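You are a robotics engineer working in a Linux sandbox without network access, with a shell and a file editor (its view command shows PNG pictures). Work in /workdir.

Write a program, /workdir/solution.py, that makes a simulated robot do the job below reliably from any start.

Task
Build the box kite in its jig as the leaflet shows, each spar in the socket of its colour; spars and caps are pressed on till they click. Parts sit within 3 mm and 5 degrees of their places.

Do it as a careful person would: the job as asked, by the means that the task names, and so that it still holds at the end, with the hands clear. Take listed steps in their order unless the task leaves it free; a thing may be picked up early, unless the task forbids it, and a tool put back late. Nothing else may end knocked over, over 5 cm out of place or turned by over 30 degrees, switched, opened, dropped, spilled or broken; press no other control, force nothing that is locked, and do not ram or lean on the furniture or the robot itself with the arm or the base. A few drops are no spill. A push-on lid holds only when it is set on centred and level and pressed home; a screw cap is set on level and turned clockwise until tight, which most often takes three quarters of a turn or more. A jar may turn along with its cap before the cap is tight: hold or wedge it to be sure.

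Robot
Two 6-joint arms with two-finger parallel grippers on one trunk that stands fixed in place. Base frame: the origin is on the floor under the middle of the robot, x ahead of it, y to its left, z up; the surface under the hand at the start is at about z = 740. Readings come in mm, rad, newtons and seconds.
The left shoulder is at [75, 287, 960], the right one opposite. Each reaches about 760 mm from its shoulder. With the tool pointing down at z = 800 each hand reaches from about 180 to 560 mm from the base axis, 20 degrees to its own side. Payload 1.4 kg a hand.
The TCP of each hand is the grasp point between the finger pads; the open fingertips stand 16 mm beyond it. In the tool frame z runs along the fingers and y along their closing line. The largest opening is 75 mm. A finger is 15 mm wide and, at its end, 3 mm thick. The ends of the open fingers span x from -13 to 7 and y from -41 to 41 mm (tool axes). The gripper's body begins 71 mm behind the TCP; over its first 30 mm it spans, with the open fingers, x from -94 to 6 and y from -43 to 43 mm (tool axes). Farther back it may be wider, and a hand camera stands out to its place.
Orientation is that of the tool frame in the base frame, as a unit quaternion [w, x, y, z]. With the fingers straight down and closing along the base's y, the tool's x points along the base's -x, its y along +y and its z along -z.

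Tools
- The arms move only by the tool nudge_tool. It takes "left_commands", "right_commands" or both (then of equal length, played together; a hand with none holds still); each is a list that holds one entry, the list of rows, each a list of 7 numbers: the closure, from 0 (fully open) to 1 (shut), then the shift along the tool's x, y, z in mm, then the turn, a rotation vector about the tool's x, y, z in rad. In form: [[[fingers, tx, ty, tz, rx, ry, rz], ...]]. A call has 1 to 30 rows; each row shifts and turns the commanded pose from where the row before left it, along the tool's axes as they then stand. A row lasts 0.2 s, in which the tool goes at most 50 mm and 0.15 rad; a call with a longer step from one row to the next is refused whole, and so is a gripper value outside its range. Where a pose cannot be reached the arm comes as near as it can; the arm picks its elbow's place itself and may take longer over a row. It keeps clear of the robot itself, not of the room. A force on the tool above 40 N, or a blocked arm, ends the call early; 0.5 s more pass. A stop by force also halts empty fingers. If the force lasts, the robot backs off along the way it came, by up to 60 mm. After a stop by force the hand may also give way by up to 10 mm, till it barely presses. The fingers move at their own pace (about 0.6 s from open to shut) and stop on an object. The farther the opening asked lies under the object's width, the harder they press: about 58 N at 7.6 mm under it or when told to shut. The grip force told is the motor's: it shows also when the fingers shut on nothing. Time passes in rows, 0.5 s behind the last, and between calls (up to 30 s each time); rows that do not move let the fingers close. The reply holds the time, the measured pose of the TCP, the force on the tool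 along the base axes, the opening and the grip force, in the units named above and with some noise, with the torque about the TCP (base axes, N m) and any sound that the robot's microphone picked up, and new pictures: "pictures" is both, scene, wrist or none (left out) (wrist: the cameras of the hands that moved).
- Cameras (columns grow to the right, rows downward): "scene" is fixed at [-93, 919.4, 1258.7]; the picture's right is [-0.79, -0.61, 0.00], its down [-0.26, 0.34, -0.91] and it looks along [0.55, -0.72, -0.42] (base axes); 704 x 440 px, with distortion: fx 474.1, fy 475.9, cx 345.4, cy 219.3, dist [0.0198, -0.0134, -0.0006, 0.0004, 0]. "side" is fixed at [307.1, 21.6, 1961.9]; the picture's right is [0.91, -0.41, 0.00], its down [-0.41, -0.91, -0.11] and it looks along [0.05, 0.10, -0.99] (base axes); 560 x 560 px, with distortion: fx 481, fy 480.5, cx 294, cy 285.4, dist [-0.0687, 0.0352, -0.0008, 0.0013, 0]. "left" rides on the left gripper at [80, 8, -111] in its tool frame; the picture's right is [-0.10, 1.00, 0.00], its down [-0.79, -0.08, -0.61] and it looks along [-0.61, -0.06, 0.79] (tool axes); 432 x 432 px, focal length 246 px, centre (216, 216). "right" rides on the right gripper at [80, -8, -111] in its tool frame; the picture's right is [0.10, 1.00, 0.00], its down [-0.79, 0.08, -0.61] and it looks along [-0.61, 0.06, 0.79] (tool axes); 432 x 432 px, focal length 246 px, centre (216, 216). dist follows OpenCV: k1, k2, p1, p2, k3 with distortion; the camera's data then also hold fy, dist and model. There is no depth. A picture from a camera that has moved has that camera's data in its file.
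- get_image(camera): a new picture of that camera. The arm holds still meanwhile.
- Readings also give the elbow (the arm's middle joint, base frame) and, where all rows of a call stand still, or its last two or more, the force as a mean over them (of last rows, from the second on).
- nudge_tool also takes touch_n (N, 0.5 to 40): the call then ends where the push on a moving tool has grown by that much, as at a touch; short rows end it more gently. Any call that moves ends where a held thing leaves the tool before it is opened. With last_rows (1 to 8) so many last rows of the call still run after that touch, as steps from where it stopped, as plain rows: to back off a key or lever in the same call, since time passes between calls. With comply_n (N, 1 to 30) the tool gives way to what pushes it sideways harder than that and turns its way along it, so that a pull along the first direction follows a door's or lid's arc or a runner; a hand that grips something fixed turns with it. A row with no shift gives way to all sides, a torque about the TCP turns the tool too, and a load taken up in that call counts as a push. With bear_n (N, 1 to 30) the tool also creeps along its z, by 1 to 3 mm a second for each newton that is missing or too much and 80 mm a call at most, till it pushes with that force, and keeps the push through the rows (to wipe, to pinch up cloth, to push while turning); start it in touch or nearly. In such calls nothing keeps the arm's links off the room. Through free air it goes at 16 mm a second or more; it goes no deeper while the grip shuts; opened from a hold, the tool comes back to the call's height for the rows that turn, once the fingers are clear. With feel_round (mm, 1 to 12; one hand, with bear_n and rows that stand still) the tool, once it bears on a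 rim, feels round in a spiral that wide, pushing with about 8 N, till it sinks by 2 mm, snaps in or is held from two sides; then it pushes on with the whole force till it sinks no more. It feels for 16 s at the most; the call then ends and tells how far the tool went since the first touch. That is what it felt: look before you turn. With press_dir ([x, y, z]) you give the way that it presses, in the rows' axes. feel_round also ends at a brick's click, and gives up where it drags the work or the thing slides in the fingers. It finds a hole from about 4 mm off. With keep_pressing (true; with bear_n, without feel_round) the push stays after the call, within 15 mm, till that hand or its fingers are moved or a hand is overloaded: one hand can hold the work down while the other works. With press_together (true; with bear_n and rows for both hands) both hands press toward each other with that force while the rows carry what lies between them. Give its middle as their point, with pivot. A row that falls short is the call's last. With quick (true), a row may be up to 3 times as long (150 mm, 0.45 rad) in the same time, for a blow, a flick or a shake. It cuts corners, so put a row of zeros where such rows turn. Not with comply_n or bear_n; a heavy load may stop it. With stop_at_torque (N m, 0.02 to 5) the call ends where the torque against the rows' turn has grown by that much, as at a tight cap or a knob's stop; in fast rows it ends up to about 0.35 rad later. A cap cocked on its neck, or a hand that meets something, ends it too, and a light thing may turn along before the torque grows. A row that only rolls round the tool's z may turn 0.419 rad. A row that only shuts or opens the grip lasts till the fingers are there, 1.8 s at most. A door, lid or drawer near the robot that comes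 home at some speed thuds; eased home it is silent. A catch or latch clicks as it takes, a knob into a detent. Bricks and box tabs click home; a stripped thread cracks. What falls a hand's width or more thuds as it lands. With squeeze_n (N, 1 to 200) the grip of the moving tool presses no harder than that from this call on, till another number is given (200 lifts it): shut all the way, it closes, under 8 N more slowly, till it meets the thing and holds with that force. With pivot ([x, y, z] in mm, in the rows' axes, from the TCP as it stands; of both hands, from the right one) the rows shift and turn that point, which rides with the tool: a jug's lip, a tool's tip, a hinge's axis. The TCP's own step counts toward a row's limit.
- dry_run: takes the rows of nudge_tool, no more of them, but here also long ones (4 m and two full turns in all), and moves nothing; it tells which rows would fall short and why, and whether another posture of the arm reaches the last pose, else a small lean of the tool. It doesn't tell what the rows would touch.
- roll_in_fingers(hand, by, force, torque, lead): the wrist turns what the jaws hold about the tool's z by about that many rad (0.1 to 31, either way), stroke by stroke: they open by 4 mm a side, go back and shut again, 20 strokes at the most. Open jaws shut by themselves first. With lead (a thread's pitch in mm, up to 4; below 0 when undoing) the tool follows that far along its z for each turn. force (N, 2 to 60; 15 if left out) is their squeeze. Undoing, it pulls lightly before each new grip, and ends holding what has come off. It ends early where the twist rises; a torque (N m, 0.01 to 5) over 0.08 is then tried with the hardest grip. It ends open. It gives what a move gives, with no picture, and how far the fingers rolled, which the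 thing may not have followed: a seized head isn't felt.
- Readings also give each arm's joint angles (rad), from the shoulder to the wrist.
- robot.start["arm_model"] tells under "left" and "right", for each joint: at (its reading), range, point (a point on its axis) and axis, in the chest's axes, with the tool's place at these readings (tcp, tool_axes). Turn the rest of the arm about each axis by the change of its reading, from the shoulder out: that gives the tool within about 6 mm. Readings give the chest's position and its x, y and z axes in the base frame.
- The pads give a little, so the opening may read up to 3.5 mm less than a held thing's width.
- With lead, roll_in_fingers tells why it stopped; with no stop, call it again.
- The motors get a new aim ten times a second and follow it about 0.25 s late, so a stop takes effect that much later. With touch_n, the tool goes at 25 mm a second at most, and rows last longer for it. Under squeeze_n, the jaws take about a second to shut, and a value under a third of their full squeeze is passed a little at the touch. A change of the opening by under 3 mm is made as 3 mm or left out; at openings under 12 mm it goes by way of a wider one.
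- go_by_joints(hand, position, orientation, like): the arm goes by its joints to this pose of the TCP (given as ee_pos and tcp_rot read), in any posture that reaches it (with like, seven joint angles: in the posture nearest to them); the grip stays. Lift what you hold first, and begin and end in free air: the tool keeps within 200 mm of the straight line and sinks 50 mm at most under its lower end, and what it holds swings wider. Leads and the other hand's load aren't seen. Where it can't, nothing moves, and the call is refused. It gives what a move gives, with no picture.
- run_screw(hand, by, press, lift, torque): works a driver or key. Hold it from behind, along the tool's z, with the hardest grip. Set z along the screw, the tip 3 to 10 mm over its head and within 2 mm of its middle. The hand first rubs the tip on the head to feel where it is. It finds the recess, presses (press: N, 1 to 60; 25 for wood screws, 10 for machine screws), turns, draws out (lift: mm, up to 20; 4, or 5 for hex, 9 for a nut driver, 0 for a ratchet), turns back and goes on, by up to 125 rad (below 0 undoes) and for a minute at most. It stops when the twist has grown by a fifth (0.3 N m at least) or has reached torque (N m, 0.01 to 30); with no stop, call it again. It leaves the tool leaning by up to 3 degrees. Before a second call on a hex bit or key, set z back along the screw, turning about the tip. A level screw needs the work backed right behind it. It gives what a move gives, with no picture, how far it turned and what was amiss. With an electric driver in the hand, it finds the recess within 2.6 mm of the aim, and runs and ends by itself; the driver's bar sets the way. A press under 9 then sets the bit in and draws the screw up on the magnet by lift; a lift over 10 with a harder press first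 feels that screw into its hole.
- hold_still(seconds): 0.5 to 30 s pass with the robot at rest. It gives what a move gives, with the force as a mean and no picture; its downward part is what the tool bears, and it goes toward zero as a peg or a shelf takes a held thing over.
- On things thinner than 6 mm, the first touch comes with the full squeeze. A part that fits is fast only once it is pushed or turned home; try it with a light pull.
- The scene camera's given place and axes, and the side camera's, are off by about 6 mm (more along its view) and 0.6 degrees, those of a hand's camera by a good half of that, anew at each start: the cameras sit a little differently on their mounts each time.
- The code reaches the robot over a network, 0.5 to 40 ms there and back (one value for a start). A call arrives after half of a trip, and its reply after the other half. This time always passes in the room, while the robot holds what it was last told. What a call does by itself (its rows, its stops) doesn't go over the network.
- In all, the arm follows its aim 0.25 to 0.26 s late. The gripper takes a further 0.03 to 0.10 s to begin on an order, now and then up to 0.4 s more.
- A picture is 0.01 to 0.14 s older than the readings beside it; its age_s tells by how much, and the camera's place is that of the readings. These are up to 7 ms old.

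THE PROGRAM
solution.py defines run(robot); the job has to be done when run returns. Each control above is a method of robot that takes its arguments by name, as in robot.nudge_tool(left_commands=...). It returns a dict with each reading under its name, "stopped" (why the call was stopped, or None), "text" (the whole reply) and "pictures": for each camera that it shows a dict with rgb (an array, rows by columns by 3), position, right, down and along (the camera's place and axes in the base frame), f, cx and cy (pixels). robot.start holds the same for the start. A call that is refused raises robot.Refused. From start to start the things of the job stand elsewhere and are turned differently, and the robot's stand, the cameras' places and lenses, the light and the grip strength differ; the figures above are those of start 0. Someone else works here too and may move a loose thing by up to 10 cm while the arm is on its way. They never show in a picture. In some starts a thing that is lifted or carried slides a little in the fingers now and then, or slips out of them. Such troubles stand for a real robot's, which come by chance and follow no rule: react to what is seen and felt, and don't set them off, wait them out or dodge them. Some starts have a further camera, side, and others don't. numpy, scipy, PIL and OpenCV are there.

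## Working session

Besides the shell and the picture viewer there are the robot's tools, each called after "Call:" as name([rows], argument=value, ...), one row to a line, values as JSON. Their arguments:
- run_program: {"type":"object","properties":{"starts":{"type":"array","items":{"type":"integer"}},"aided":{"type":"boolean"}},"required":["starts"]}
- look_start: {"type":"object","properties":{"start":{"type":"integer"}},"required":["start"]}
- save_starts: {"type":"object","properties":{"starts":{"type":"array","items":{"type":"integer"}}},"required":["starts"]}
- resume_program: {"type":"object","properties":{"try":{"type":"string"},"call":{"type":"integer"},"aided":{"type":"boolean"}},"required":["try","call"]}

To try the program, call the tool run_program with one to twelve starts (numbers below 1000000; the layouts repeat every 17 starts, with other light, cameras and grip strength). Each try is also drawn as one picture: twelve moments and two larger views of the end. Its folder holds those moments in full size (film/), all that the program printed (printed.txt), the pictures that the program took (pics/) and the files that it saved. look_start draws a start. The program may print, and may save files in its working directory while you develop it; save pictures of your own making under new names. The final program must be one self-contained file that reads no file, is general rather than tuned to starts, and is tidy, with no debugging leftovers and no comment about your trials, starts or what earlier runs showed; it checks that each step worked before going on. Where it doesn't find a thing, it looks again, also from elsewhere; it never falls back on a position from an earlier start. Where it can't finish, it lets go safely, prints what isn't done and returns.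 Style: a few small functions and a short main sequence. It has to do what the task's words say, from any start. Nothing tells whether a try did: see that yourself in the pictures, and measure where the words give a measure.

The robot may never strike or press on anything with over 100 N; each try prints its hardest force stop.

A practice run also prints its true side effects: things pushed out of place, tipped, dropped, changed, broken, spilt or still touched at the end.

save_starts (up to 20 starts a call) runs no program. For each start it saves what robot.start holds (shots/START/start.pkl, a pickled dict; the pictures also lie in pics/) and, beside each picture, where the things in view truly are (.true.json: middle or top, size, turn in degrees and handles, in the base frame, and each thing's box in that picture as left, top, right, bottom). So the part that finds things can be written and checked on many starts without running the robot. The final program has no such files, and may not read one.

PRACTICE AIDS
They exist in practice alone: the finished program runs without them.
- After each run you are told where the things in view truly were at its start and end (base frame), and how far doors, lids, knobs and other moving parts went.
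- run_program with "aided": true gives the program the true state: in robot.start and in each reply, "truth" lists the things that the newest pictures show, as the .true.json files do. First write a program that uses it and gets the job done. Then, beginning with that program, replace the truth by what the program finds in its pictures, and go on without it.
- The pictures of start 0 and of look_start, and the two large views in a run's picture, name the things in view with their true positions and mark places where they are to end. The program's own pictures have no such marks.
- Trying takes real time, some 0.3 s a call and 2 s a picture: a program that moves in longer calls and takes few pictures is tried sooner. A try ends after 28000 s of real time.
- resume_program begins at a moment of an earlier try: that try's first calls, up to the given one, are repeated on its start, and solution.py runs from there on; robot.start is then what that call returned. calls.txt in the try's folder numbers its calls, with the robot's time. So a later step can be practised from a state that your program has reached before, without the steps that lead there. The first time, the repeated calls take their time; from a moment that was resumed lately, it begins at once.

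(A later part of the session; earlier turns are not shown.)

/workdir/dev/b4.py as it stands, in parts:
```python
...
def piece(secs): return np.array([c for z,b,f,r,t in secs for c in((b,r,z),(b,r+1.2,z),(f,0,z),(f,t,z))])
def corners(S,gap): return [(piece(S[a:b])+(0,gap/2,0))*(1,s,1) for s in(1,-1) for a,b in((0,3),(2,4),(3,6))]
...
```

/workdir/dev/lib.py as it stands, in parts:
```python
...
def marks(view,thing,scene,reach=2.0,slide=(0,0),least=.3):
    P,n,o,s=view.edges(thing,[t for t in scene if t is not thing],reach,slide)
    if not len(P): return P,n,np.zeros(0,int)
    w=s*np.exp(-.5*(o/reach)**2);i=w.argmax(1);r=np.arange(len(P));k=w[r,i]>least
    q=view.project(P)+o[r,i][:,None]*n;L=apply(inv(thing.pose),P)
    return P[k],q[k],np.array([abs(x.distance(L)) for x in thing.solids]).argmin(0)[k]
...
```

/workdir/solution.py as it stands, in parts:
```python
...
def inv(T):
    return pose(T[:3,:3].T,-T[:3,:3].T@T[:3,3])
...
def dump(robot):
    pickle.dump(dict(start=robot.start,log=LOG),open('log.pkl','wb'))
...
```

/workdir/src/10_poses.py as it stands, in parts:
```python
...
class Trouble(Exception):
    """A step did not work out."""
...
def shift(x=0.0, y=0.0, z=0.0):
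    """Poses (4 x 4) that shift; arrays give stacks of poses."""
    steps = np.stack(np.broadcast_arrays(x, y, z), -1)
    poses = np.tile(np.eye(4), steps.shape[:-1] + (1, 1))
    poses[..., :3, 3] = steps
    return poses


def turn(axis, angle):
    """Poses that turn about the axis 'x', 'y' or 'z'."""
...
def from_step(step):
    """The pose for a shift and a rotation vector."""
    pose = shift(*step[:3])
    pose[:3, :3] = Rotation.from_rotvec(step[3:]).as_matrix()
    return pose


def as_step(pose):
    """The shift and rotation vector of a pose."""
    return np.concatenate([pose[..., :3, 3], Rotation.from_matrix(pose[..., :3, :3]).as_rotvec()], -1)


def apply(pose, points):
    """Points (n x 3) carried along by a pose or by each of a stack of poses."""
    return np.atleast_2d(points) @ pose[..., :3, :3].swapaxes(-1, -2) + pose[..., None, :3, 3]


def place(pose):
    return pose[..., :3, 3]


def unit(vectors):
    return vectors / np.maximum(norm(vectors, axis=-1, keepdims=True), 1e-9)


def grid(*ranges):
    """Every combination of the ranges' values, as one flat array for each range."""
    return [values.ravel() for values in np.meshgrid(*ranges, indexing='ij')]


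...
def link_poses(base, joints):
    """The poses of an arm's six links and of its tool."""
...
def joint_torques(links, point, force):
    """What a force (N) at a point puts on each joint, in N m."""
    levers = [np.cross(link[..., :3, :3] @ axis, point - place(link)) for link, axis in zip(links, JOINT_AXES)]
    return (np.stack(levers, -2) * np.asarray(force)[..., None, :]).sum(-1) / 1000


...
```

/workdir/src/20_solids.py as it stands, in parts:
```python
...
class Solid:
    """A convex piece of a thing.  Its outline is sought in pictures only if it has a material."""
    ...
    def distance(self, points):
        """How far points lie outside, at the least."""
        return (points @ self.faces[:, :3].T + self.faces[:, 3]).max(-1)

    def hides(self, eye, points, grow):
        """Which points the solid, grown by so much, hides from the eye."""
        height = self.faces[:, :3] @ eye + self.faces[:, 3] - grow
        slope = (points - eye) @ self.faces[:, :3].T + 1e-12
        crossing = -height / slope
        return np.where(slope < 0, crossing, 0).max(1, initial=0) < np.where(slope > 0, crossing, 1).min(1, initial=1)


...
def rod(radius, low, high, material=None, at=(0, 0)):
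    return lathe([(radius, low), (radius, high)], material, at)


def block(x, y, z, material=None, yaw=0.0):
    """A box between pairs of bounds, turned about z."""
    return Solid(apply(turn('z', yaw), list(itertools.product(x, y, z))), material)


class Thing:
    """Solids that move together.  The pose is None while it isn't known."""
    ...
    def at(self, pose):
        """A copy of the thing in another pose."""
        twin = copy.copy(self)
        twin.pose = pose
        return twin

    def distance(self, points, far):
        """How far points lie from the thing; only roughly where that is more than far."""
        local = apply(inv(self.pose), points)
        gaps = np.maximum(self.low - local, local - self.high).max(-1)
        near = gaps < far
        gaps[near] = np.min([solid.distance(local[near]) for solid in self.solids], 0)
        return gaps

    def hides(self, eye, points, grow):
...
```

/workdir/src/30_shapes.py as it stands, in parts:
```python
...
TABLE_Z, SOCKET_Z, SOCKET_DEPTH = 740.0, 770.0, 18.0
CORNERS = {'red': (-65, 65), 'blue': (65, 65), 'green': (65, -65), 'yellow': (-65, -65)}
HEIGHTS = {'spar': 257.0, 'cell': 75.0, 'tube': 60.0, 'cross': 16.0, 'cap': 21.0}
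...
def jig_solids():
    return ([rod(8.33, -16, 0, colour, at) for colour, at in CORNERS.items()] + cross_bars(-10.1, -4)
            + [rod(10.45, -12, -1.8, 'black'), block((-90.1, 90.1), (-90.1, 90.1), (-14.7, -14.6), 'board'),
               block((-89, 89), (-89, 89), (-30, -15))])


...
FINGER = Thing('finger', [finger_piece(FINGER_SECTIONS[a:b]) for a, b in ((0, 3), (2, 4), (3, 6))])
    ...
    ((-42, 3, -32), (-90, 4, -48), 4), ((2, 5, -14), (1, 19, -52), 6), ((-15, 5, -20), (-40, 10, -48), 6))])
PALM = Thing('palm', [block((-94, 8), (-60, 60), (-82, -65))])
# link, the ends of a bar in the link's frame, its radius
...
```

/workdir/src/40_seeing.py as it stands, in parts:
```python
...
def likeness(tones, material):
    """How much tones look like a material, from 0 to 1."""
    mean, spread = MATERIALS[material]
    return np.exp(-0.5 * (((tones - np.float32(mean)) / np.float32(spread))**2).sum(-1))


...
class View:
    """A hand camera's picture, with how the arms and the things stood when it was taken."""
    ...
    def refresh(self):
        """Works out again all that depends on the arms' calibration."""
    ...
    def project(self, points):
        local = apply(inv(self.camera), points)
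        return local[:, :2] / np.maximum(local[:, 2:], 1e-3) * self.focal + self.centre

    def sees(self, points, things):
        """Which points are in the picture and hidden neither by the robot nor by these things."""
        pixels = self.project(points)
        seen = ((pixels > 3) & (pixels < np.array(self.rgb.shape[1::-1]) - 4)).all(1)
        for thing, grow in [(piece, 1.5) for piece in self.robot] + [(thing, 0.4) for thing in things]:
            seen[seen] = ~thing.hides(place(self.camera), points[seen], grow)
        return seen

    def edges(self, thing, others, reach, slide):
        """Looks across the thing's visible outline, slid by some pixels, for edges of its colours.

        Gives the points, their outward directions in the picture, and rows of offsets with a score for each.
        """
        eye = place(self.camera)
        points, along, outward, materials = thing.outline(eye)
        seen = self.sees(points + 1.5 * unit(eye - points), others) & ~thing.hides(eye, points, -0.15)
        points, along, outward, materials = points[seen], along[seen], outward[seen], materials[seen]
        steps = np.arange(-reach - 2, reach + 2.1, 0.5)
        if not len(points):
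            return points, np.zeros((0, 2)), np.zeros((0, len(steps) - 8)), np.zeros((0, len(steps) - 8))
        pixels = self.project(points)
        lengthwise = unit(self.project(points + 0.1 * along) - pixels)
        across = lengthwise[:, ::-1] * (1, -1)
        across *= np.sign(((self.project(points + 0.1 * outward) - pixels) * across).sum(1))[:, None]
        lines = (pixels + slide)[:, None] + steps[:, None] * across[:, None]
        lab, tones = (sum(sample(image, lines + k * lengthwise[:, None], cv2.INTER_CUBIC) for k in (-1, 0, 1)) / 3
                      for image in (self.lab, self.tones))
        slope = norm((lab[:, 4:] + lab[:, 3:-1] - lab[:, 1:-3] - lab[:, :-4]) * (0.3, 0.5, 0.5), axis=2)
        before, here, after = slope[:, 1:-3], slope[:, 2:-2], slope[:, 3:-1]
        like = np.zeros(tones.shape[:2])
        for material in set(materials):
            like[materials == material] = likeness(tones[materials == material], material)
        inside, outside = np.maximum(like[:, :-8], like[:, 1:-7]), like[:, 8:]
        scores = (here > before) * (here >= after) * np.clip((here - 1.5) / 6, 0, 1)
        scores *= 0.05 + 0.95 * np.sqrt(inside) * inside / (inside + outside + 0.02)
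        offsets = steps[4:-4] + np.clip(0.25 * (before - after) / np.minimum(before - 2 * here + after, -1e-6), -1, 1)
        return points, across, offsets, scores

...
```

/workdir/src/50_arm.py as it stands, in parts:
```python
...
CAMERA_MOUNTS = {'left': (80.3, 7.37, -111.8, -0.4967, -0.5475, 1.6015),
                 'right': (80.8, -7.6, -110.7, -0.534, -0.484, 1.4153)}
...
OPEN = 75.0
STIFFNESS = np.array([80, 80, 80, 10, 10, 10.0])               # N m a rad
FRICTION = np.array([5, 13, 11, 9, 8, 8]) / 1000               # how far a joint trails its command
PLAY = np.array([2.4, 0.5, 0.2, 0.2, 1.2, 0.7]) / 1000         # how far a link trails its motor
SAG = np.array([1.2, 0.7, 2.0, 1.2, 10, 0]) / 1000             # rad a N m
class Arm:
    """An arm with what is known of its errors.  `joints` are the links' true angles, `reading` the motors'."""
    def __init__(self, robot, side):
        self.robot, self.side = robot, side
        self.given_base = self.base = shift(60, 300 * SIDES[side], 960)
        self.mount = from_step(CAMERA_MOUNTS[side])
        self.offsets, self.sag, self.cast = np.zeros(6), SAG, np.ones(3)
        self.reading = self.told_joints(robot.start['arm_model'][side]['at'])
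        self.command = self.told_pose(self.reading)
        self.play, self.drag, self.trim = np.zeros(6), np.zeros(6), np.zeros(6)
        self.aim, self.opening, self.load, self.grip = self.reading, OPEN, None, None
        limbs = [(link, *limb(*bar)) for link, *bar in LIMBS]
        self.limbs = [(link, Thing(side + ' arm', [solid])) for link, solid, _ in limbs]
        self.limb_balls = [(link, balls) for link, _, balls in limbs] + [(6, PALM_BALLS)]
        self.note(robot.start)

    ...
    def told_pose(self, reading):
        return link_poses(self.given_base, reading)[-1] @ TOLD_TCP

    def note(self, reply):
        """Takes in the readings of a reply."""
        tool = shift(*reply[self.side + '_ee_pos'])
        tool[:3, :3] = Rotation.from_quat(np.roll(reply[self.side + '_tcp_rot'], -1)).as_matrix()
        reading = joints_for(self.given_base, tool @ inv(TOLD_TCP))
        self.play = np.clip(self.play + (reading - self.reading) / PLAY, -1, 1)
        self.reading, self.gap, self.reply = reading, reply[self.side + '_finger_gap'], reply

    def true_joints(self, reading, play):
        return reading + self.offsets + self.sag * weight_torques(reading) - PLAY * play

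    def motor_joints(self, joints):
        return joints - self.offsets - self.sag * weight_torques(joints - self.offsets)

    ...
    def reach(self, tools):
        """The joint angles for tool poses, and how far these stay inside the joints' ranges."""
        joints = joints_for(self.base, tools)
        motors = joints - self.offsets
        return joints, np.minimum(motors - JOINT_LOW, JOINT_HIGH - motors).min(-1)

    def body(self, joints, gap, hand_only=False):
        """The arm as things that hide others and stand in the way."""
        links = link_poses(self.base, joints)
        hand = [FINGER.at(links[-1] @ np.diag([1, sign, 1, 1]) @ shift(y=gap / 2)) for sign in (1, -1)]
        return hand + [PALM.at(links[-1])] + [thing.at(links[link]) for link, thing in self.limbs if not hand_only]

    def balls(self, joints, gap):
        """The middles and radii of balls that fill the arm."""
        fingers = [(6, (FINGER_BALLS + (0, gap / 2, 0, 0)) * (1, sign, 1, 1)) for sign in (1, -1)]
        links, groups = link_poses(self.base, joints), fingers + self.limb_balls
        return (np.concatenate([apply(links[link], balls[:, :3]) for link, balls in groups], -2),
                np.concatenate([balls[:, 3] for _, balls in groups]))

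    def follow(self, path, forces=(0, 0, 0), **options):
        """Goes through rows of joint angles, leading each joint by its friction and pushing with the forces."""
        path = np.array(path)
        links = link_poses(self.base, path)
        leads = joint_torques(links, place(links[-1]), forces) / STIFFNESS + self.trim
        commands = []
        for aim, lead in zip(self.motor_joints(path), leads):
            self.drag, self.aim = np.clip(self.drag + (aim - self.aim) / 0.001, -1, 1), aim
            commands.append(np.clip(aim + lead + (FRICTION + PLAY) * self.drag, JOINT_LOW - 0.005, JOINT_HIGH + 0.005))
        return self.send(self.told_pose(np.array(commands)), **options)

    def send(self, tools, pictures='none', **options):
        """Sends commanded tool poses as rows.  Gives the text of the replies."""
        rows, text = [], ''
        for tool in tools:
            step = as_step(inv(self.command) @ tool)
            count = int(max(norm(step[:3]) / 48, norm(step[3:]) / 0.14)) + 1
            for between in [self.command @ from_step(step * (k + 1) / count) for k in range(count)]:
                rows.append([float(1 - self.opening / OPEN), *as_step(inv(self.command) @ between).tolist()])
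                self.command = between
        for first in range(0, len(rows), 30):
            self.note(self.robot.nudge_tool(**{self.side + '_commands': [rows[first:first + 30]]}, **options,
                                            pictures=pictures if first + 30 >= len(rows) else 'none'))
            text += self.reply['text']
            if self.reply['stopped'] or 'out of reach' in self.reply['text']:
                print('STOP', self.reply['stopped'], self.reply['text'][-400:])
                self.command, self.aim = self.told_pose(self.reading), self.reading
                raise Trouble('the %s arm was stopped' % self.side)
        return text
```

View /workdir/pics/b5.png

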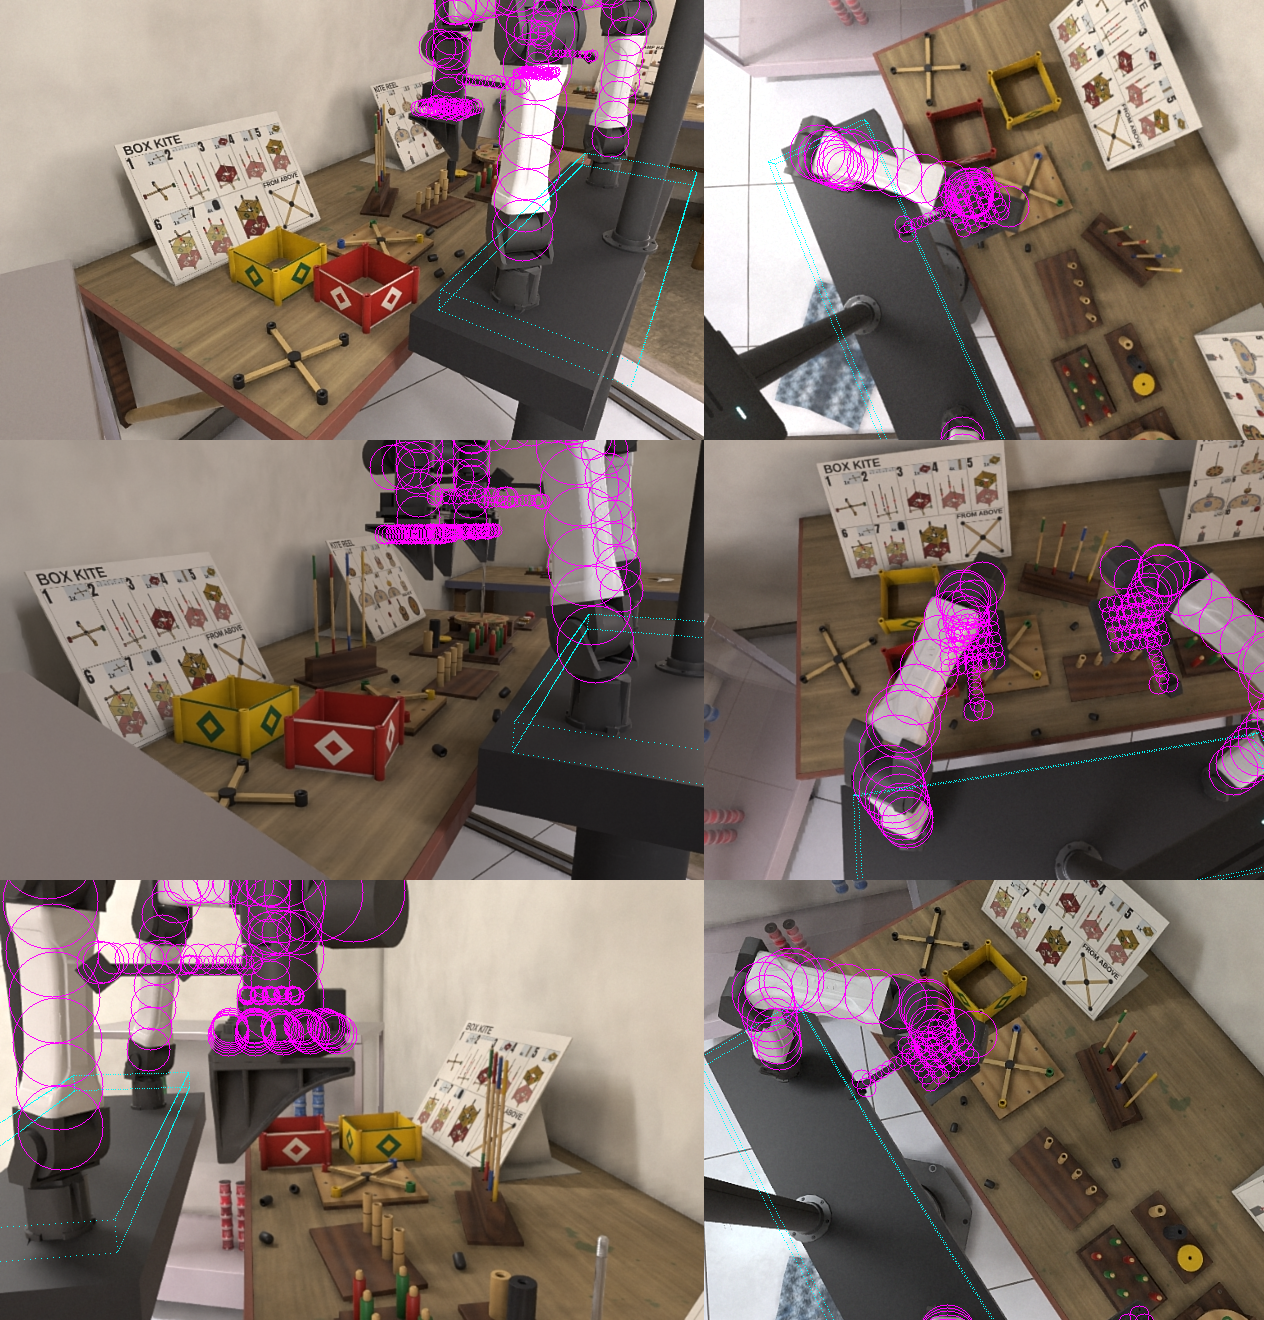

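```bash
cd /workdir/src && cat >> 30_shapes.py <<'E'
KINDS = {'spar': spar_solids, 'cell': cell_solids, 'tube': tube_solids, 'cross': cross_solids, 'cap': cap_solids}


class Part(Thing):
    """A loose part of the kite.  Its `seat` is its pose in the jig's frame, once it is built in."""

    def __init__(self, kind, colour=None):
        super().__init__(colour + ' ' + kind if colour else kind, KINDS[kind](colour))
        self.kind, self.colour, self.height, self.seat = kind, colour, HEIGHTS[kind], None
        points = np.concatenate([solid.edges[:, 0] for solid in self.solids])
        self.skin = points[np.unique((points / 8).round(), axis=0, return_index=True)[1]]

    @property
    def middle(self):
        return place(self.pose @ shift(z=self.height / 2))
E
cat > 45_search.py <<'E'
# ---------------------------------------------------------------- searching the table

MAP_STEP = 3.0
MAP_X, MAP_Y = np.arange(190, 940, MAP_STEP), np.arange(-720, 720, MAP_STEP)


class Evidence:
    """Maps of where, at some height over the table, the views agree on a material."""

    def __init__(self, views):
        self.views, self.maps = views, {}
        self.pictures = {None: [view.past_robot() for view in views]}

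    def layers(self, material, height):
        """For each view its likeness to the material, laid out on the map, and how well it sees each place."""
        if material not in self.pictures:
            self.pictures[material] = [likeness(view.tones, material) for view in self.views]
        for view, like, clear in zip(self.views, self.pictures[material], self.pictures[None]):
            plane = inv(view.camera)[:3] @ [[0, MAP_STEP, MAP_X[0]], [MAP_STEP, 0, MAP_Y[0]], [0, 0, height], [0, 0, 1]]
            lens = np.array([[view.focal, 0, view.centre[0]], [0, view.focal, view.centre[1]], [0, 0, 1]])
            depth = np.float32(plane[2, 0] * np.arange(len(MAP_Y)) + plane[2, 1] * np.arange(len(MAP_X))[:, None]
                               + plane[2, 2])
            like, clear = (cv2.warpPerspective(image, lens @ plane, depth.shape[::-1],
                                               flags=cv2.INTER_LINEAR | cv2.WARP_INVERSE_MAP) for image in (like, clear))
            yield like, clear * (depth > 60) * 400 / np.maximum(depth, 200)

    def map(self, material, height, tolerance):
        key = material, 4 * round(height / 4), tolerance
        if key not in self.maps:
            likes, weights = map(np.array, zip(*self.layers(material, key[1])))
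            mean = (likes * weights).sum(0) / (weights.sum(0) + 0.7)
            mean = cv2.GaussianBlur(mean, (0, 0), 0.7) - cv2.blur(mean, (19, 19))
            self.maps[key] = ndimage.maximum_filter(mean, 1 + 2 * int(tolerance / MAP_STEP))
        return self.maps[key]

    def guesses(self, thing, rests, count, tolerance=3.0):
        """The likeliest poses of a thing, each one of the resting poses shifted over the table."""
        scores = np.zeros((len(rests), len(MAP_X), len(MAP_Y)), np.float32)
        for score, rest in zip(scores, rests):
            for point, material, weight in thing.probes():
                x, y, z = apply(rest, point)[0]
                score += weight * cv2.warpAffine(self.map(material, z, tolerance),
                                                 np.array([[1, 0, -y / MAP_STEP], [0, 1, -x / MAP_STEP]]),
                                                 score.shape[::-1], flags=cv2.INTER_NEAREST)
            score[:] = cv2.GaussianBlur(score, (0, 0), 1)
        best = scores.max(0)
        peaks = np.argwhere((best == ndimage.maximum_filter(best, 9)) & (best > 0.03))
        peaks = sorted(peaks, key=lambda peak: -best[tuple(peak)])[:count]
        self.last = [best[tuple(peak)] for peak in peaks]
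        return [shift(MAP_X[i], MAP_Y[j]) @ rests[scores[:, i, j].argmax()] for i, j in peaks]
E
python3 - <<'E'
s=open('20_solids.py').read()
s+='''
    def probes(self):
        """Points inside the thing, each with its material and a weight, by which to recognise it."""
        found = []
        for solid in self.solids:
            if solid.material not in (None, 'board'):
                length = np.ptp(solid.corners[:, 2])
                found += [(solid.middle + (0, 0, z * length), solid.material, 0.3 if solid.material == 'pale' else 1.0)
                          for z in ((-0.38, 0.38) if length > 40 else (0,))]
        total = sum(weight for _, _, weight in found)
        return [(point, material, weight / total) for point, material, weight in found]
'''
open('20_solids.py','w').write(s)
s=open('40_seeing.py').read()
s=s.replace('''    def edges(self,''','''    def past_robot(self):
        """A picture that is 1 where the camera looks past the robot and 0 where it sees the robot."""
        rows, columns = self.rgb.shape[:2]
        down, right = grid(np.arange(3.5, rows, 8), np.arange(3.5, columns, 8))
        ends = apply(self.camera, 900 * np.c_[(np.c_[right, down] - self.centre) / self.focal, np.ones(len(down))])
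        hidden = np.any([piece.hides(place(self.camera), ends, 5) for piece in self.robot + [SHELF]], 0)
        return cv2.resize(np.float32(~hidden).reshape(rows // 8, -1), (columns, rows))

    def edges(self,''')
open('40_seeing.py','w').write(s)
s=open('30_shapes.py').read()
s=s.replace("KINDS = {","SHELF = Thing('shelf', [block((-120, 170), (-435, 435), (805, 870)), rod(50, 870, 1700, at=(-70, 0))], np.eye(4))\nTABLE = Thing('table', [block((210, 1000), (-1500, 1000), (700, TABLE_Z))], np.eye(4))\nKINDS = {")
s=s.replace("PALM = Thing('palm', [block((-94, 8), (-60, 60), (-82, -65))])","PALM = Thing('palm', [block((-94, 8), (-60, 60), (-82, -65)), block((-80, -8), (-48, 48), (-125, -82))])")
open('30_shapes.py','w').write(s)
E
cat > 60_bench.py <<'E'
# ---------------------------------------------------------------- moving about the bench

JOINT_REACH = np.array([500, 500, 400, 320, 320, 320.0])       # mm of travel that a rad counts for
MARGIN = 18.0                                                  # kept from everything while travelling


def travel_length(a, b):
    return norm((a - b) * JOINT_REACH, axis=-1)


def eased(a, b, count):
    """Steps from a to b that start and end gently."""
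    return a + np.multiply.outer((1 - np.cos(np.linspace(0, np.pi, count + 1)[1:])) / 2, b - a)


class Bench:
    """The two arms and all that is known of the things round them."""

    def __init__(self, robot):
        self.robot, self.random = robot, np.random.default_rng(1)
        self.arms = [Arm(robot, side) for side in SIDES]
        self.jig = Thing('jig', jig_solids())
        self.parts = ([Part('spar', colour) for colour in CORNERS] + [Part('cell', 'red'), Part('cell', 'yellow')]
                      + [Part(kind) for kind in ['cross'] + ['tube', 'cap'] * 4])
        self.furniture = {}

    def other(self, arm):
        return self.arms[arm is self.arms[0]]

    def scene(self, without=()):
        """Everything whose pose is known."""
        for arm in self.arms:
            if arm.load:
                arm.load.pose = arm.tool @ arm.grip
        return [thing for thing in [TABLE, SHELF, self.jig, *self.parts, *self.furniture.values()]
                if thing.pose is not None and thing not in without]

    def clearance(self, arm, joints, gap, things):
        """For rows of joint angles, how far the arm stays from the things and from itself."""
        middles, radii = arm.balls(joints, gap)
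        shoulder, elbow = (place(link)[:, None] for link in link_poses(arm.base, joints)[1:3])
        hand = middles[:, radii < 20] - shoulder
        along = np.clip((hand * unit(elbow - shoulder)).sum(-1, keepdims=True), -60, UPPER_ARM)
        gaps = [(norm(hand - along * unit(elbow - shoulder), axis=-1) - radii[radii < 20]).min(1) - 45]
        for thing in things:
            far = np.broadcast_to(radii + 35, middles.shape[:2]).ravel()
            gaps.append((thing.distance(middles.reshape(-1, 3), far).reshape(middles.shape[:2]) - radii).min(1))
        return np.minimum(np.min(gaps, 0), 35)

    def part_clearance(self, part, poses, things):
        """For poses of a part, how far it stays from the things."""
        points = apply(poses, part.skin)
        return np.min([thing.distance(points.reshape(-1, 3), 35).reshape(points.shape[:2]).min(1) for thing in things], 0)

    def route(self, arm, start, goal, things):
        """Joint angles to go through in straight lines, found by growing paths from both ends."""
        def room(joints):
            gaps = self.clearance(arm, joints, max(arm.gap, arm.opening), things)
            if arm.load:
                poses = link_poses(arm.base, joints)[-1] @ arm.grip
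                gaps = np.minimum(gaps, self.part_clearance(arm.load, poses, things + [SHOULDERS]))
            return gaps

        def advance(a, b):
            path = np.linspace(a, b, int(travel_length(a, b) / 12) + 2)
            needed = np.minimum(ends[0] + 0.1 * travel_length(path, start), ends[1] + 0.1 * travel_length(path, goal))
            tight = room(path) < np.minimum(needed, MARGIN)
            return path[tight.argmax() * 2 // 3] if tight.any() else b

        ends, trees = room(np.array([start, goal])) - 3, ([[start]], [[goal]])
        for attempt in range(400):
            near, far = trees[attempt % 2], trees[1 - attempt % 2]
            path = near[self.random.integers(len(near))]
            if attempt:
                lure = path[-1] + self.random.random() * (RAISED - path[-1]) * (0, 1, 1, 1, 0.5, 0.5)
                lure += self.random.normal(0, 0.5 * self.random.random(), 6)
                path = path + [advance(path[-1], np.clip(lure, JOINT_LOW + 0.1, JOINT_HIGH - 0.1))]
                if travel_length(path[-1], path[-2]) < 15:
                    continue
                near.append(path)
            rest = min(far, key=lambda other: travel_length(other[-1], path[-1]) * self.random.uniform(1, 2))
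            if advance(path[-1], rest[-1]) is rest[-1]:
                stops, short = (rest + path[::-1] if attempt % 2 else path + rest[::-1]), [start]
                while len(stops) > 1:
                    skip = max(k for k in range(1, len(stops)) if k == 1 or advance(stops[0], stops[k]) is stops[k])
                    stops = stops[skip:]
                    short.append(stops[0])
                return short
        raise Trouble('the %s arm finds no free way' % arm.side)

    def travel(self, arm, goal):
        """Takes an arm to these joint angles, round everything."""
        other = self.other(arm)
        stops = self.route(arm, arm.joints, goal, self.scene([arm.load]) + other.body(other.joints, other.gap))
        arm.glide(np.vstack([eased(a, b, int(travel_length(a, b) / 30) + 3) for a, b in zip(stops, stops[1:])]))

    def park(self, arm):
        goal = RAISED + (0.9 * SIDES[arm.side], 0, 0, 0, 0, 0)
        if travel_length(arm.joints, goal) > 30:
            self.travel(arm, goal)

    def look(self, arm, joints=None):
        """A picture from a hand, after going to these joint angles."""
        if joints is not None:
            self.travel(arm, joints)
        reply = self.robot.get_image(camera=arm.side)
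        for each in self.arms:
            each.note(reply)
        return View(arm, reply['pictures'][arm.side], self.arms)

    def viewpoints(self, arm, target, distances, roll=0.5, through=(), avoid=()):
        """Random joint angles, clear of everything, from which the hand's camera sees a point; and its places."""
        def spread(low, high):
            return self.random.uniform(low, high, 2000)

        bearing = np.arctan2(*(target - place(arm.base))[1::-1])
        spots = place(arm.mount) + spread(*distances)[:, None] * unit(np.c_[spread(-0.4, -0.2), spread(-0.2, 0.2),
                                                                            spread(1, 1)])
        tools = (shift(*target) @ turn('z', bearing + spread(-1.6, 1.6)) @ turn('y', np.pi - spread(-0.5, 1.4))
                 @ turn('z', spread(-roll, roll)) @ shift(*-spots.T))
        (joints, room), eyes, other = arm.reach(tools), place(tools @ arm.mount), self.other(arm)
        good, robot = room > 0.05, other.body(other.joints, other.gap)
        for thing in self.scene(through) + robot:
            good[good] = ~thing.hides(target, eyes[good], 0.5)
        good &= np.cumsum(good) <= 300
        if good.any():
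            good[good] = self.clearance(arm, joints[good], OPEN, self.scene([arm.load]) + robot + list(avoid)) > 25
        if not good.any():
            raise Trouble('the %s hand finds nowhere to look from' % arm.side)
        return joints[good], eyes[good]
E
python3 - <<'E'
s=open('30_shapes.py').read()
s=s.replace("TABLE = Thing","SHOULDERS = Thing('shoulders', [rod(70, 870, 1100, at=(60, y)) for y in (-300, 300)], np.eye(4))\nTABLE = Thing");open('30_shapes.py','w').write(s)
s=open('60_bench.py').read()
s=s.replace("MARGIN = 18.0 ","RAISED = np.array([0, -0.25, 1.55, 1.3, 0, 0])                  # joint angles with the hand drawn up\nMARGIN = 18.0 ");open('60_bench.py','w').write(s)
s=open('50_arm.py').read()
a=s.index("    def follow");b=s.index("    def send")
s=s[:a]+'''    def follow(self, path, forces=(0, 0, 0), **options):
        """Goes through rows of joint angles, leading each joint by its friction and pushing with the forces."""
        path = np.array(path)
        links = link_poses(self.base, path)
        commands = []
        for aim, push in zip(self.motor_joints(path), joint_torques(links, place(links[-1]), forces) / STIFFNESS):
            self.drag, self.aim = np.clip(self.drag + (aim - self.aim) / 0.001, -1, 1), aim
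            commands.append(aim + push + self.trim + (self.friction + PLAY) * self.drag)
        return self.send(self.told_pose(np.clip(commands, JOINT_LOW, JOINT_HIGH)), **options)

    def glide(self, path):
        """Follows a path through free air, comes to rest, and learns from how far each joint fell short."""
        before = self.reading
        self.follow([*path, path[-1]])
        short = (self.aim + PLAY * self.drag - self.reading) * (abs(self.reading - before) > 0.01)
        self.trim = self.trim + 0.2 * np.clip(short, -0.01, 0.01)
        self.friction = self.friction + 0.15 * np.clip(short, -0.01, 0.01) * self.drag

'''+s[b:]
s=s.replace("self.offsets, self.sag, self.cast = np.zeros(6), SAG, np.ones(3)","self.offsets, self.sag, self.friction, self.cast = np.zeros(6), SAG, FRICTION, np.ones(3)")
s=s.replace("def send(self, tools, pictures='none', **options):","def send(self, tools, **options):").replace(""", **options,
                                            pictures=pictures if first + 30 >= len(rows) else 'none'))""",", **options))")
s=s.replace("[(link, balls) for link, _, balls in limbs]","[(link, balls[2 * (link == 1):]) for link, _, balls in limbs]")
open('50_arm.py','w').write(s)
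E
cat > 65_calibrate.py <<'E'
# ---------------------------------------------------------------- learning the arms' errors

def survey(bench):
    """Pictures of the whole table, taken from high above its near edge."""
    views = []
    for arm in bench.arms:
        bench.park(bench.other(arm))
        for bearing, heading, out, lean in ((0.5, 0.3, 250, 0.1), (0.3, 0, 330, 0.5), (0, -0.5, 300, 0.2),
                                            (-0.3, -0.3, 330, 0.8), (-0.4, -0.4, 270, 0.0), (-0.7, -0.7, 340, 0.4),
                                            (-0.9, -0.3, 330, 0.05), (-0.9, 0.1, 360, 0.45), (-0.8, -0.5, 360, 0.8)):
            sign = SIDES[arm.side]
            tool = (arm.base @ turn('z', sign * bearing) @ shift(out, 0, 90 + 80 * lean)
                    @ turn('z', sign * (heading - bearing)) @ turn('y', np.pi - lean))
            views.append(bench.look(arm, np.clip(arm.reach(tool)[0], JOINT_LOW + 0.1, JOINT_HIGH - 0.1)))
    return views


def calibrate_camera(arm, views):
    """Finds the camera's colour cast and its place on the hand from how it sees the grey fingers."""
    view = copy.copy(next(view for view in views if view.arm is arm))
    view.rgb = np.uint8(np.percentile([each.rgb for each in views if each.arm is arm], 60, axis=0))
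    view.lab = cv2.cvtColor(np.float32(view.rgb) / 255, cv2.COLOR_RGB2Lab)
    column, row = view.project(apply(view.tool, (-10, 0, -85)))[0].astype(int)
    grey = view.rgb[row - 30:row + 30, column - 60:column + 60].mean((0, 1))
    arm.cast = grey / grey.mean()
    view.refresh()
    view.robot = []
    fingers = Thing('fingers', [Solid((solid.corners + (0, OPEN / 2, 0)) * (1, sign, 1), 'black')
                                for solid in FINGER.solids for sign in (1, -1)] + PALM.solids, view.tool)
    fit([(fingers, view.camera, (2, 2, 5, 0.004, 0.004, 0.004))], [view], [], reach=24, slack=0.01)
    arm.mount = inv(fingers.pose) @ view.camera
    arm.mount_guess = arm.mount, np.linalg.cholesky(fingers.doubt + np.diag([0.04] * 3 + [1e-6] * 3))


def sight_jig(bench, view):
    """The jig as one view alone shows it, or None."""
    view.refresh()
    guesses = ([bench.jig.pose] if bench.jig.pose is not None else
               Evidence([view]).guesses(bench.jig, shift(z=SOCKET_Z) @ turn('z', np.arange(0, 6.28, 0.08)), 1, 6))
    for guess in guesses:
        jig = bench.jig.at(guess)
        fit([(jig, guess, (10, 10, 10, 0.05, 0.05, 0.05))], [view], bench.scene([bench.jig]), reach=10, slack=0.1)
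        sockets = apply(jig.pose, [(x, y, 2) for x, y in CORNERS.values()])
        if jig.support > 0.5 and view.sees(sockets, bench.scene([bench.jig])).sum() >= 3:
            weights = inv(np.linalg.cholesky(jig.doubt + np.diag([0.06] * 3 + [4e-6] * 3)))
            return view, inv(view.camera) @ jig.pose, weights
    return None


def calibrate_arms(bench, views):
    """Finds the errors of both arms, and the jig's pose, with which all views of the jig agree best."""
    sightings = [sighting for sighting in (sight_jig(bench, view) for view in views) if sighting]
    if {view.arm for view, _, _ in sightings} != set(bench.arms):
        raise Trouble('the jig is not seen by both hands')
    first = np.median([as_step(view.camera @ seen) for view, seen, _ in sightings], 0) * (1, 1, 0, 0, 0, 1)
    data = [list(map(np.array, zip(*[(*view.stances[arm][:2], seen, weights)
                                     for view, seen, weights in sightings if view.arm is arm]))) for arm in bench.arms]

    def misfit(values):
        bench.jig.pose = shift(z=SOCKET_Z) @ from_step(first + values[:6] * (50, 50, 0.01, 0.001, 0.001, 0.3))
        stand, errors = from_step(values[6:12] * (0.1, 0.1, 5, 0.015, 0.015, 0.001)), [values]
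        for arm, own, (readings, plays, seen, weights) in zip(bench.arms, values[12:].reshape(2, 4, 6), data):
            arm.base = stand @ arm.given_base @ from_step(own[0] * (1, 1, 1, 0.003, 0.003, 0))
            arm.offsets = own[1] * (0.012, 0.02, 0.02, 0.06, 0.03, 0.06)
            arm.sag = SAG + own[2] * (0, 0.001, 0.0015, 0.003, 0.005, 0)
            arm.mount = arm.mount_guess[0] @ from_step(arm.mount_guess[1] @ own[3])
            jigs = link_poses(arm.base, arm.true_joints(readings, plays))[-1] @ arm.mount @ seen
            errors.append(np.einsum('nij,nj->ni', weights, as_step(inv(bench.jig.pose) @ jigs)).ravel())
        return np.concatenate(errors)

    left = misfit(least_squares(misfit, np.zeros(60), loss='soft_l1', f_scale=2, max_nfev=40).x)
    print('cal', [len(d[0]) for d in data], len(views), 'rms', np.sqrt((left[60:]**2).mean()).round(2), np.abs(left).max().round(1), as_step(bench.jig.pose).round(3), [np.degrees(arm.offsets).round(2) for arm in bench.arms])
    for view in views:
        view.refresh()


def close_views(bench, arm, count):
    """Pictures of the jig from postures that differ as much as they can."""
    bench.park(bench.other(arm))
    joints, _ = bench.viewpoints(arm, place(bench.jig.pose), (230, 400), roll=1.5)
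    chosen = [arm.joints]
    for _ in range(count):
        chosen.append(joints[np.min([travel_length(joints, each) for each in chosen], 0).argmax()])
    views, chosen = [], chosen[1:]
    while chosen:
        views.append(bench.look(arm, chosen.pop(travel_length(np.array(chosen), arm.joints).argmin())))
    return views
E
cat > /workdir/dev/tail.py <<'E'


# ======== DEV TAIL
import pickle, time, sys, traceback, os
np.set_printoptions(precision=2, suppress=True, linewidth=200)
DEV = dict(calls=[], fits=[], rgbs=[], marks={}, base=0)
class Spy:
    def __init__(s, robot): s._r = robot; s.start = robot.start; s.Refused = robot.Refused
    def __getattr__(s, name):
        def call(**kw):
            r = getattr(s._r, name)(**kw)
            DEV['calls'].append((name, kw, {k: v for k, v in r.items() if k != 'pictures'}))
            if 'truth' in r and r.get('pictures'): DEV['truth'] = r['truth']
            extra = [l for l in r['text'].split('\n') if not l.startswith(('t:', 'left_', 'right_', 'chest', 'left joints', 'right joints'))]
            if extra and name != 'get_image': print('  [%d]' % (DEV['base'] + len(DEV['calls'])), ' | '.join(extra)[:300])
            return r
        return call
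def rec_view(v):
    if not hasattr(v, 'id') or DEV['rgbs'][v.id] is not v.rgb: v.id = len(DEV['rgbs']); DEV['rgbs'].append(v.rgb)
    return dict(id=v.id, side=v.arm.side, stances={a.side: s for a, s in v.stances.items()})
ARM_KEYS = 'base mount offsets sag friction cast trim play drag aim opening grip command reading gap mount_guess'.split()
def rec_bench(b):
    return dict(arms=[dict({k: getattr(a, k, None) for k in ARM_KEYS}, load=b.parts.index(a.load) if a.load else None) for a in b.arms], jig=b.jig.pose,
                parts=[{k: v for k, v in vars(p).items() if k not in ('solids', 'skin', 'low', 'high', 'height')} for p in b.parts],
                furniture={k: (t.name, [(s.corners, s.material) for s in t.solids], t.pose) for k, t in b.furniture.items()}, call=DEV['base'] + len(DEV['calls']))
def load_bench(b, d):
    for a, x in zip(b.arms, d['arms']):
        vars(a).update(x); a.load = None if x['load'] is None else b.parts[x['load']]
    b.jig.pose = d['jig']
    for p, x in zip(b.parts, d['parts']): vars(p).update(x)
    b.furniture = {k: Thing(n, [Solid(*s) for s in S], T) for k, (n, S, T) in d['furniture'].items()}
def mark(name, views=()):
    DEV['marks'][name] = dict(bench=rec_bench(DEV['bench']), views=[rec_view(v) for v in views])
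    print('MARK', name, 'call', DEV['base'] + len(DEV['calls']), 'wall %.0f cpu %.0f' % (time.time() - DEV['t0'], time.process_time()))
_fit = fit
def fit(doubts, views, scene, reach=8.0, slack=0.7):
    who = sys._getframe(1).f_code.co_name; b = DEV['bench']
    def ident(t): return b.parts.index(t) if t in b.parts else t.name
    rec = dict(who=who, bench=rec_bench(b), views=[rec_view(v) for v in views], reach=reach, slack=slack, scene=[ident(t) for t in scene], doubts=[(ident(t), t.pose, f, s) for t, f, s in doubts])
    _fit(doubts, views, scene, reach, slack)
    rec['out'] = [(t.pose, t.support, t.sighted) for t, _, _ in doubts]; DEV['fits'].append(rec)
_init = Bench.__init__
def _binit(s, robot): _init(s, robot); DEV['bench'] = s
Bench.__init__ = _binit
def resume(robot, run, name):
    d = pickle.load(open('/workdir/runs/%s/marks.pkl' % run, 'rb'))[name]['bench']
    if 'arm_model' not in robot.start: robot.start['arm_model'] = {s: dict(at=robot.start[s + '_joint angles']) for s in SIDES}
    b = Bench(robot); load_bench(b, d); DEV['base'] = d['call']; return b
_run = run
def run(robot):
    DEV['t0'] = time.time(); DEV['truth0'] = robot.start.get('truth')
    try: _run(Spy(robot))
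    except Exception: traceback.print_exc(file=sys.stdout)
    finally:
        mark('end'); DEV.pop('bench'); pickle.dump(DEV['marks'], open('marks.pkl', 'wb')); pickle.dump(DEV, open('dev.pkl', 'wb'))
E
cat > /workdir/dev/x1.py <<'E'
def run(robot):
    b=Bench(robot)
    print([ (t['name'],t['centre']) for t in robot.start['truth']][:3])
    r=robot.get_image(camera='left');print(r.keys(),r['text'][:200])
    views=survey(b); mark('survey',views)
    for a in b.arms: calibrate_camera(a,views); print(as_step(inv(from_step(CAMERA_MOUNTS[a.side]))@a.mount))
    calibrate_arms(b,views); calibrate_arms(b,views); mark('cal1',views)
    b.furniture['k']=Thing('k',[block((440,1000),(-900,900),(740,1020)),block((220,1000),(-900,900),(740,820))],np.eye(4))
    _h=b.furniture['k'].hides=lambda e,p,g:np.zeros(len(p),bool)
    for a in b.arms[::-1]: views+=close_views(b,a,9)
    calibrate_arms(b,views); b.furniture={};mark('cal2',views)
E
cat > /workdir/dev/build.sh <<'E'
#!/bin/bash
# build.sh [experiment.py]  -> dev solution;  build.sh final -> clean solution
cd /workdir
python3 - "$1" <<'P'
import glob,sys
x=sys.argv[1]
fs=sorted(glob.glob('src/[0-9]*.py'))
s='\n\n'.join(open(f).read() for f in fs)
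if x!='final':
    if x: s+='\n\n'+open('dev/'+x).read()
    s+=open('dev/tail.py').read()
else: s=''.join(l for l in s.splitlines(True) if not l.rstrip().endswith('# dev'))
compile(s,'solution.py','exec');open('solution.py','w').write(s);print(len(s.splitlines()),'lines')
P
E
chmod +x /workdir/dev/build.sh; /workdir/dev/build.sh x1.py
```

```text
909 lines
```

Call:
run_program(starts=[0], aided=true)

```text
start 0: the program ran to its end; ended at 9 s after 4 calls; force stops 0; side effects: none; picture: runs/012_start0/film.png
truly, at the start (base frame, mm): spacer tube middle [444.0, -102.0, 778.0], turned -95.0 degrees; spacer tube middle [441.0, -145.0, 778.0], turned -95.0 degrees; spacer tube middle [437.0, -189.0, 778.0], turned -95.0 degrees; spacer tube middle [434.0, -233.0, 778.0], turned -95.0 degrees; red sail cell middle [329.0, 305.0, 777.0], turned -99.0 degrees; yellow sail cell middle [519.0, 346.0, 777.0], turned -92.0 degrees; head cross middle [321.0, 513.0, 748.0], turned 114.0 degrees; red long spar middle [572.0, -100.0, 876.0], turned -66.0 degrees; end cap middle [261.0, 37.0, 748.0], turned 165.0 degrees; yellow long spar middle [608.0, -181.0, 876.0], turned -66.0 degrees; end cap middle [298.0, 88.0, 748.0], turned 56.0 degrees; green long spar middle [554.0, -60.0, 876.0], turned -66.0 degrees; end cap middle [366.0, -19.0, 749.0], turned 63.0 degrees; blue long spar middle [590.0, -140.0, 876.0], turned -66.0 degrees; end cap middle [258.0, 141.0, 749.0], turned 45.0 degrees; red rung middle [326.0, -448.0, 782.0], turned -90.0 degrees
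truly, at the end (base frame, mm): spacer tube middle [444.0, -102.0, 778.0], turned -95.0 degrees; spacer tube middle [441.0, -145.0, 778.0], turned -95.0 degrees; spacer tube middle [437.0, -189.0, 778.0], turned -95.0 degrees; spacer tube middle [434.0, -233.0, 778.0], turned -95.0 degrees; red sail cell middle [329.0, 305.0, 777.0], turned -99.0 degrees; yellow sail cell middle [519.0, 346.0, 777.0], turned -92.0 degrees; head cross middle [321.0, 513.0, 748.0], turned 114.0 degrees; red long spar middle [572.0, -100.0, 876.0], turned -66.0 degrees; end cap middle [261.0, 37.0, 748.0], turned 165.0 degrees; yellow long spar middle [608.0, -181.0, 876.0], turned -66.0 degrees; end cap middle [298.0, 88.0, 748.0], turned 56.0 degrees; green long spar middle [554.0, -60.0, 876.0], turned -66.0 degrees; end cap middle [366.0, -19.0, 749.0], turned 63.0 degrees; blue long spar middle [590.0, -140.0, 876.0], turned -66.0 degrees; end cap middle [258.0, 141.0, 749.0], turned 45.0 degrees; red rung middle [326.0, -448.0, 782.0], turned -90.0 degrees
[('spacer tube', [444.0, -102.0, 778.0]), ('spacer tube', [441.0, -145.0, 778.0]), ('spacer tube', [437.0, -189.0, 778.0])]
dict_keys(['stopped', 'text', 'taken', 'truth', 'pictures']) taken
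Traceback (most recent call last):
  File "solution.py", line 906, in run
    try: _run(Spy(robot))
         ~~~~^^^^^^^^^^^^
  File "solution.py", line 848, in run
    views=survey(b); mark('survey',views)
  File "solution.py", line 768, in survey
    views.append(bench.look(arm, np.clip(arm.reach(tool)[0], JOINT_LOW + 0.1, JOINT_HIGH - 0.1)))
                 ~~~~~~~~~~^^^^^^^^^^^^^^^^^^^^^^^^^^^^^^^^^^^^^^^^^^^^^^^^^^^^^^^^^^^^^^^^^^^^^
  File "solution.py", line 730, in look
    each.note(reply)
    ~~~~~~~~~^^^^^^^
  File "solution.py", line 546, in note
    tool = shift(*reply[self.side + '_ee_pos'])
                  ~~~~~^^^^^^^^^^^^^^^^^^^^^^^
KeyError: 'left_ee_pos'
MARK end call 4 wall 5 cpu 1
```

```bash
cd /workdir/src && python3 - <<'E'
s=open('60_bench.py').read()
s=s.replace('''        reply = self.robot.get_image(camera=arm.side)
        for each in self.arms:
            each.note(reply)
        return View(arm, reply['pictures'][arm.side], self.arms)''','''        arm.send([arm.command], pictures='wrist')
        self.other(arm).note(arm.reply)
        return View(arm, arm.reply['pictures'][arm.side], self.arms)''');open('60_bench.py','w').write(s)
E
/workdir/dev/build.sh x1.py
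```

```text
908 lines
```

Call:
run_program(starts=[0], aided=true)

```text
start 0: the program ran to its end; ended at 219 s after 80 calls; force stops 0; side effects: none; picture: runs/013_start0/film.png
truly, at the start (base frame, mm): spacer tube middle [444.0, -102.0, 778.0], turned -95.0 degrees; spacer tube middle [441.0, -145.0, 778.0], turned -95.0 degrees; spacer tube middle [437.0, -189.0, 778.0], turned -95.0 degrees; spacer tube middle [434.0, -233.0, 778.0], turned -95.0 degrees; red sail cell middle [329.0, 305.0, 777.0], turned -99.0 degrees; yellow sail cell middle [519.0, 346.0, 777.0], turned -92.0 degrees; head cross middle [321.0, 513.0, 748.0], turned 114.0 degrees; red long spar middle [572.0, -100.0, 876.0], turned -66.0 degrees; end cap middle [261.0, 37.0, 748.0], turned 165.0 degrees; yellow long spar middle [608.0, -181.0, 876.0], turned -66.0 degrees; end cap middle [298.0, 88.0, 748.0], turned 56.0 degrees; green long spar middle [554.0, -60.0, 876.0], turned -66.0 degrees; end cap middle [366.0, -19.0, 749.0], turned 63.0 degrees; blue long spar middle [590.0, -140.0, 876.0], turned -66.0 degrees; end cap middle [258.0, 141.0, 749.0], turned 45.0 degrees; red rung middle [326.0, -448.0, 782.0], turned -90.0 degrees
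truly, at the end (base frame, mm): spacer tube middle [444.0, -102.0, 778.0], turned -95.0 degrees; spacer tube middle [441.0, -145.0, 778.0], turned -95.0 degrees; spacer tube middle [437.0, -189.0, 778.0], turned -95.0 degrees; spacer tube middle [434.0, -233.0, 778.0], turned -95.0 degrees; red sail cell middle [329.0, 305.0, 777.0], turned -99.0 degrees; yellow sail cell middle [519.0, 346.0, 777.0], turned -92.0 degrees; head cross middle [321.0, 513.0, 748.0], turned 114.0 degrees; red long spar middle [572.0, -100.0, 876.0], turned -66.0 degrees; end cap middle [261.0, 37.0, 748.0], turned 165.0 degrees; yellow long spar middle [608.0, -181.0, 876.0], turned -66.0 degrees; end cap middle [298.0, 88.0, 748.0], turned 56.0 degrees; green long spar middle [554.0, -60.0, 876.0], turned -66.0 degrees; end cap middle [366.0, -19.0, 749.0], turned 63.0 degrees; blue long spar middle [590.0, -140.0, 876.0], turned -66.0 degrees; end cap middle [258.0, 141.0, 749.0], turned 45.0 degrees; foot cross middle [420.0, 115.0, 759.0], turned -90.0 degrees
[('spacer tube', [444.0, -102.0, 778.0]), ('spacer tube', [441.0, -145.0, 778.0]), ('spacer tube', [437.0, -189.0, 778.0])]
dict_keys(['stopped', 'text', 'taken', 'truth', 'pictures']) taken
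MARK survey call 40 wall 40 cpu 2
[-1.37 -2.58 -4.12  0.   -0.    0.  ]
[-1.84 -1.75 -1.88 -0.   -0.    0.01]
cal [4, 4] 18 rms 1.37 4.5 [413.02 105.24 770.    -0.     0.    -0.02] [array([-1.1 ,  0.17, -2.06, -1.33, -0.23,  1.  ]), array([ 0.43, -2.57,  0.53, -1.52, -1.11, -2.89])]
cal [4, 4] 18 rms 1.38 4.2 [413.7  104.51 770.    -0.     0.    -0.02] [array([-1.12,  0.16, -2.06, -1.32, -0.23,  1.01]), array([ 0.41, -2.61,  0.52, -1.46, -1.15, -2.84])]
MARK cal1 call 40 wall 58 cpu 24
cal [12, 13] 36 rms 2.21 9.8 [416.9  116.61 770.     0.     0.    -0.  ] [array([ 0.07, -0.06,  0.2 , -3.37, -0.26,  1.  ]), array([-0.25,  0.11, -0.24, -3.16, -0.08, -1.15])]
MARK cal2 call 80 wall 125 cpu 29
MARK end call 80 wall 125 cpu 29
```

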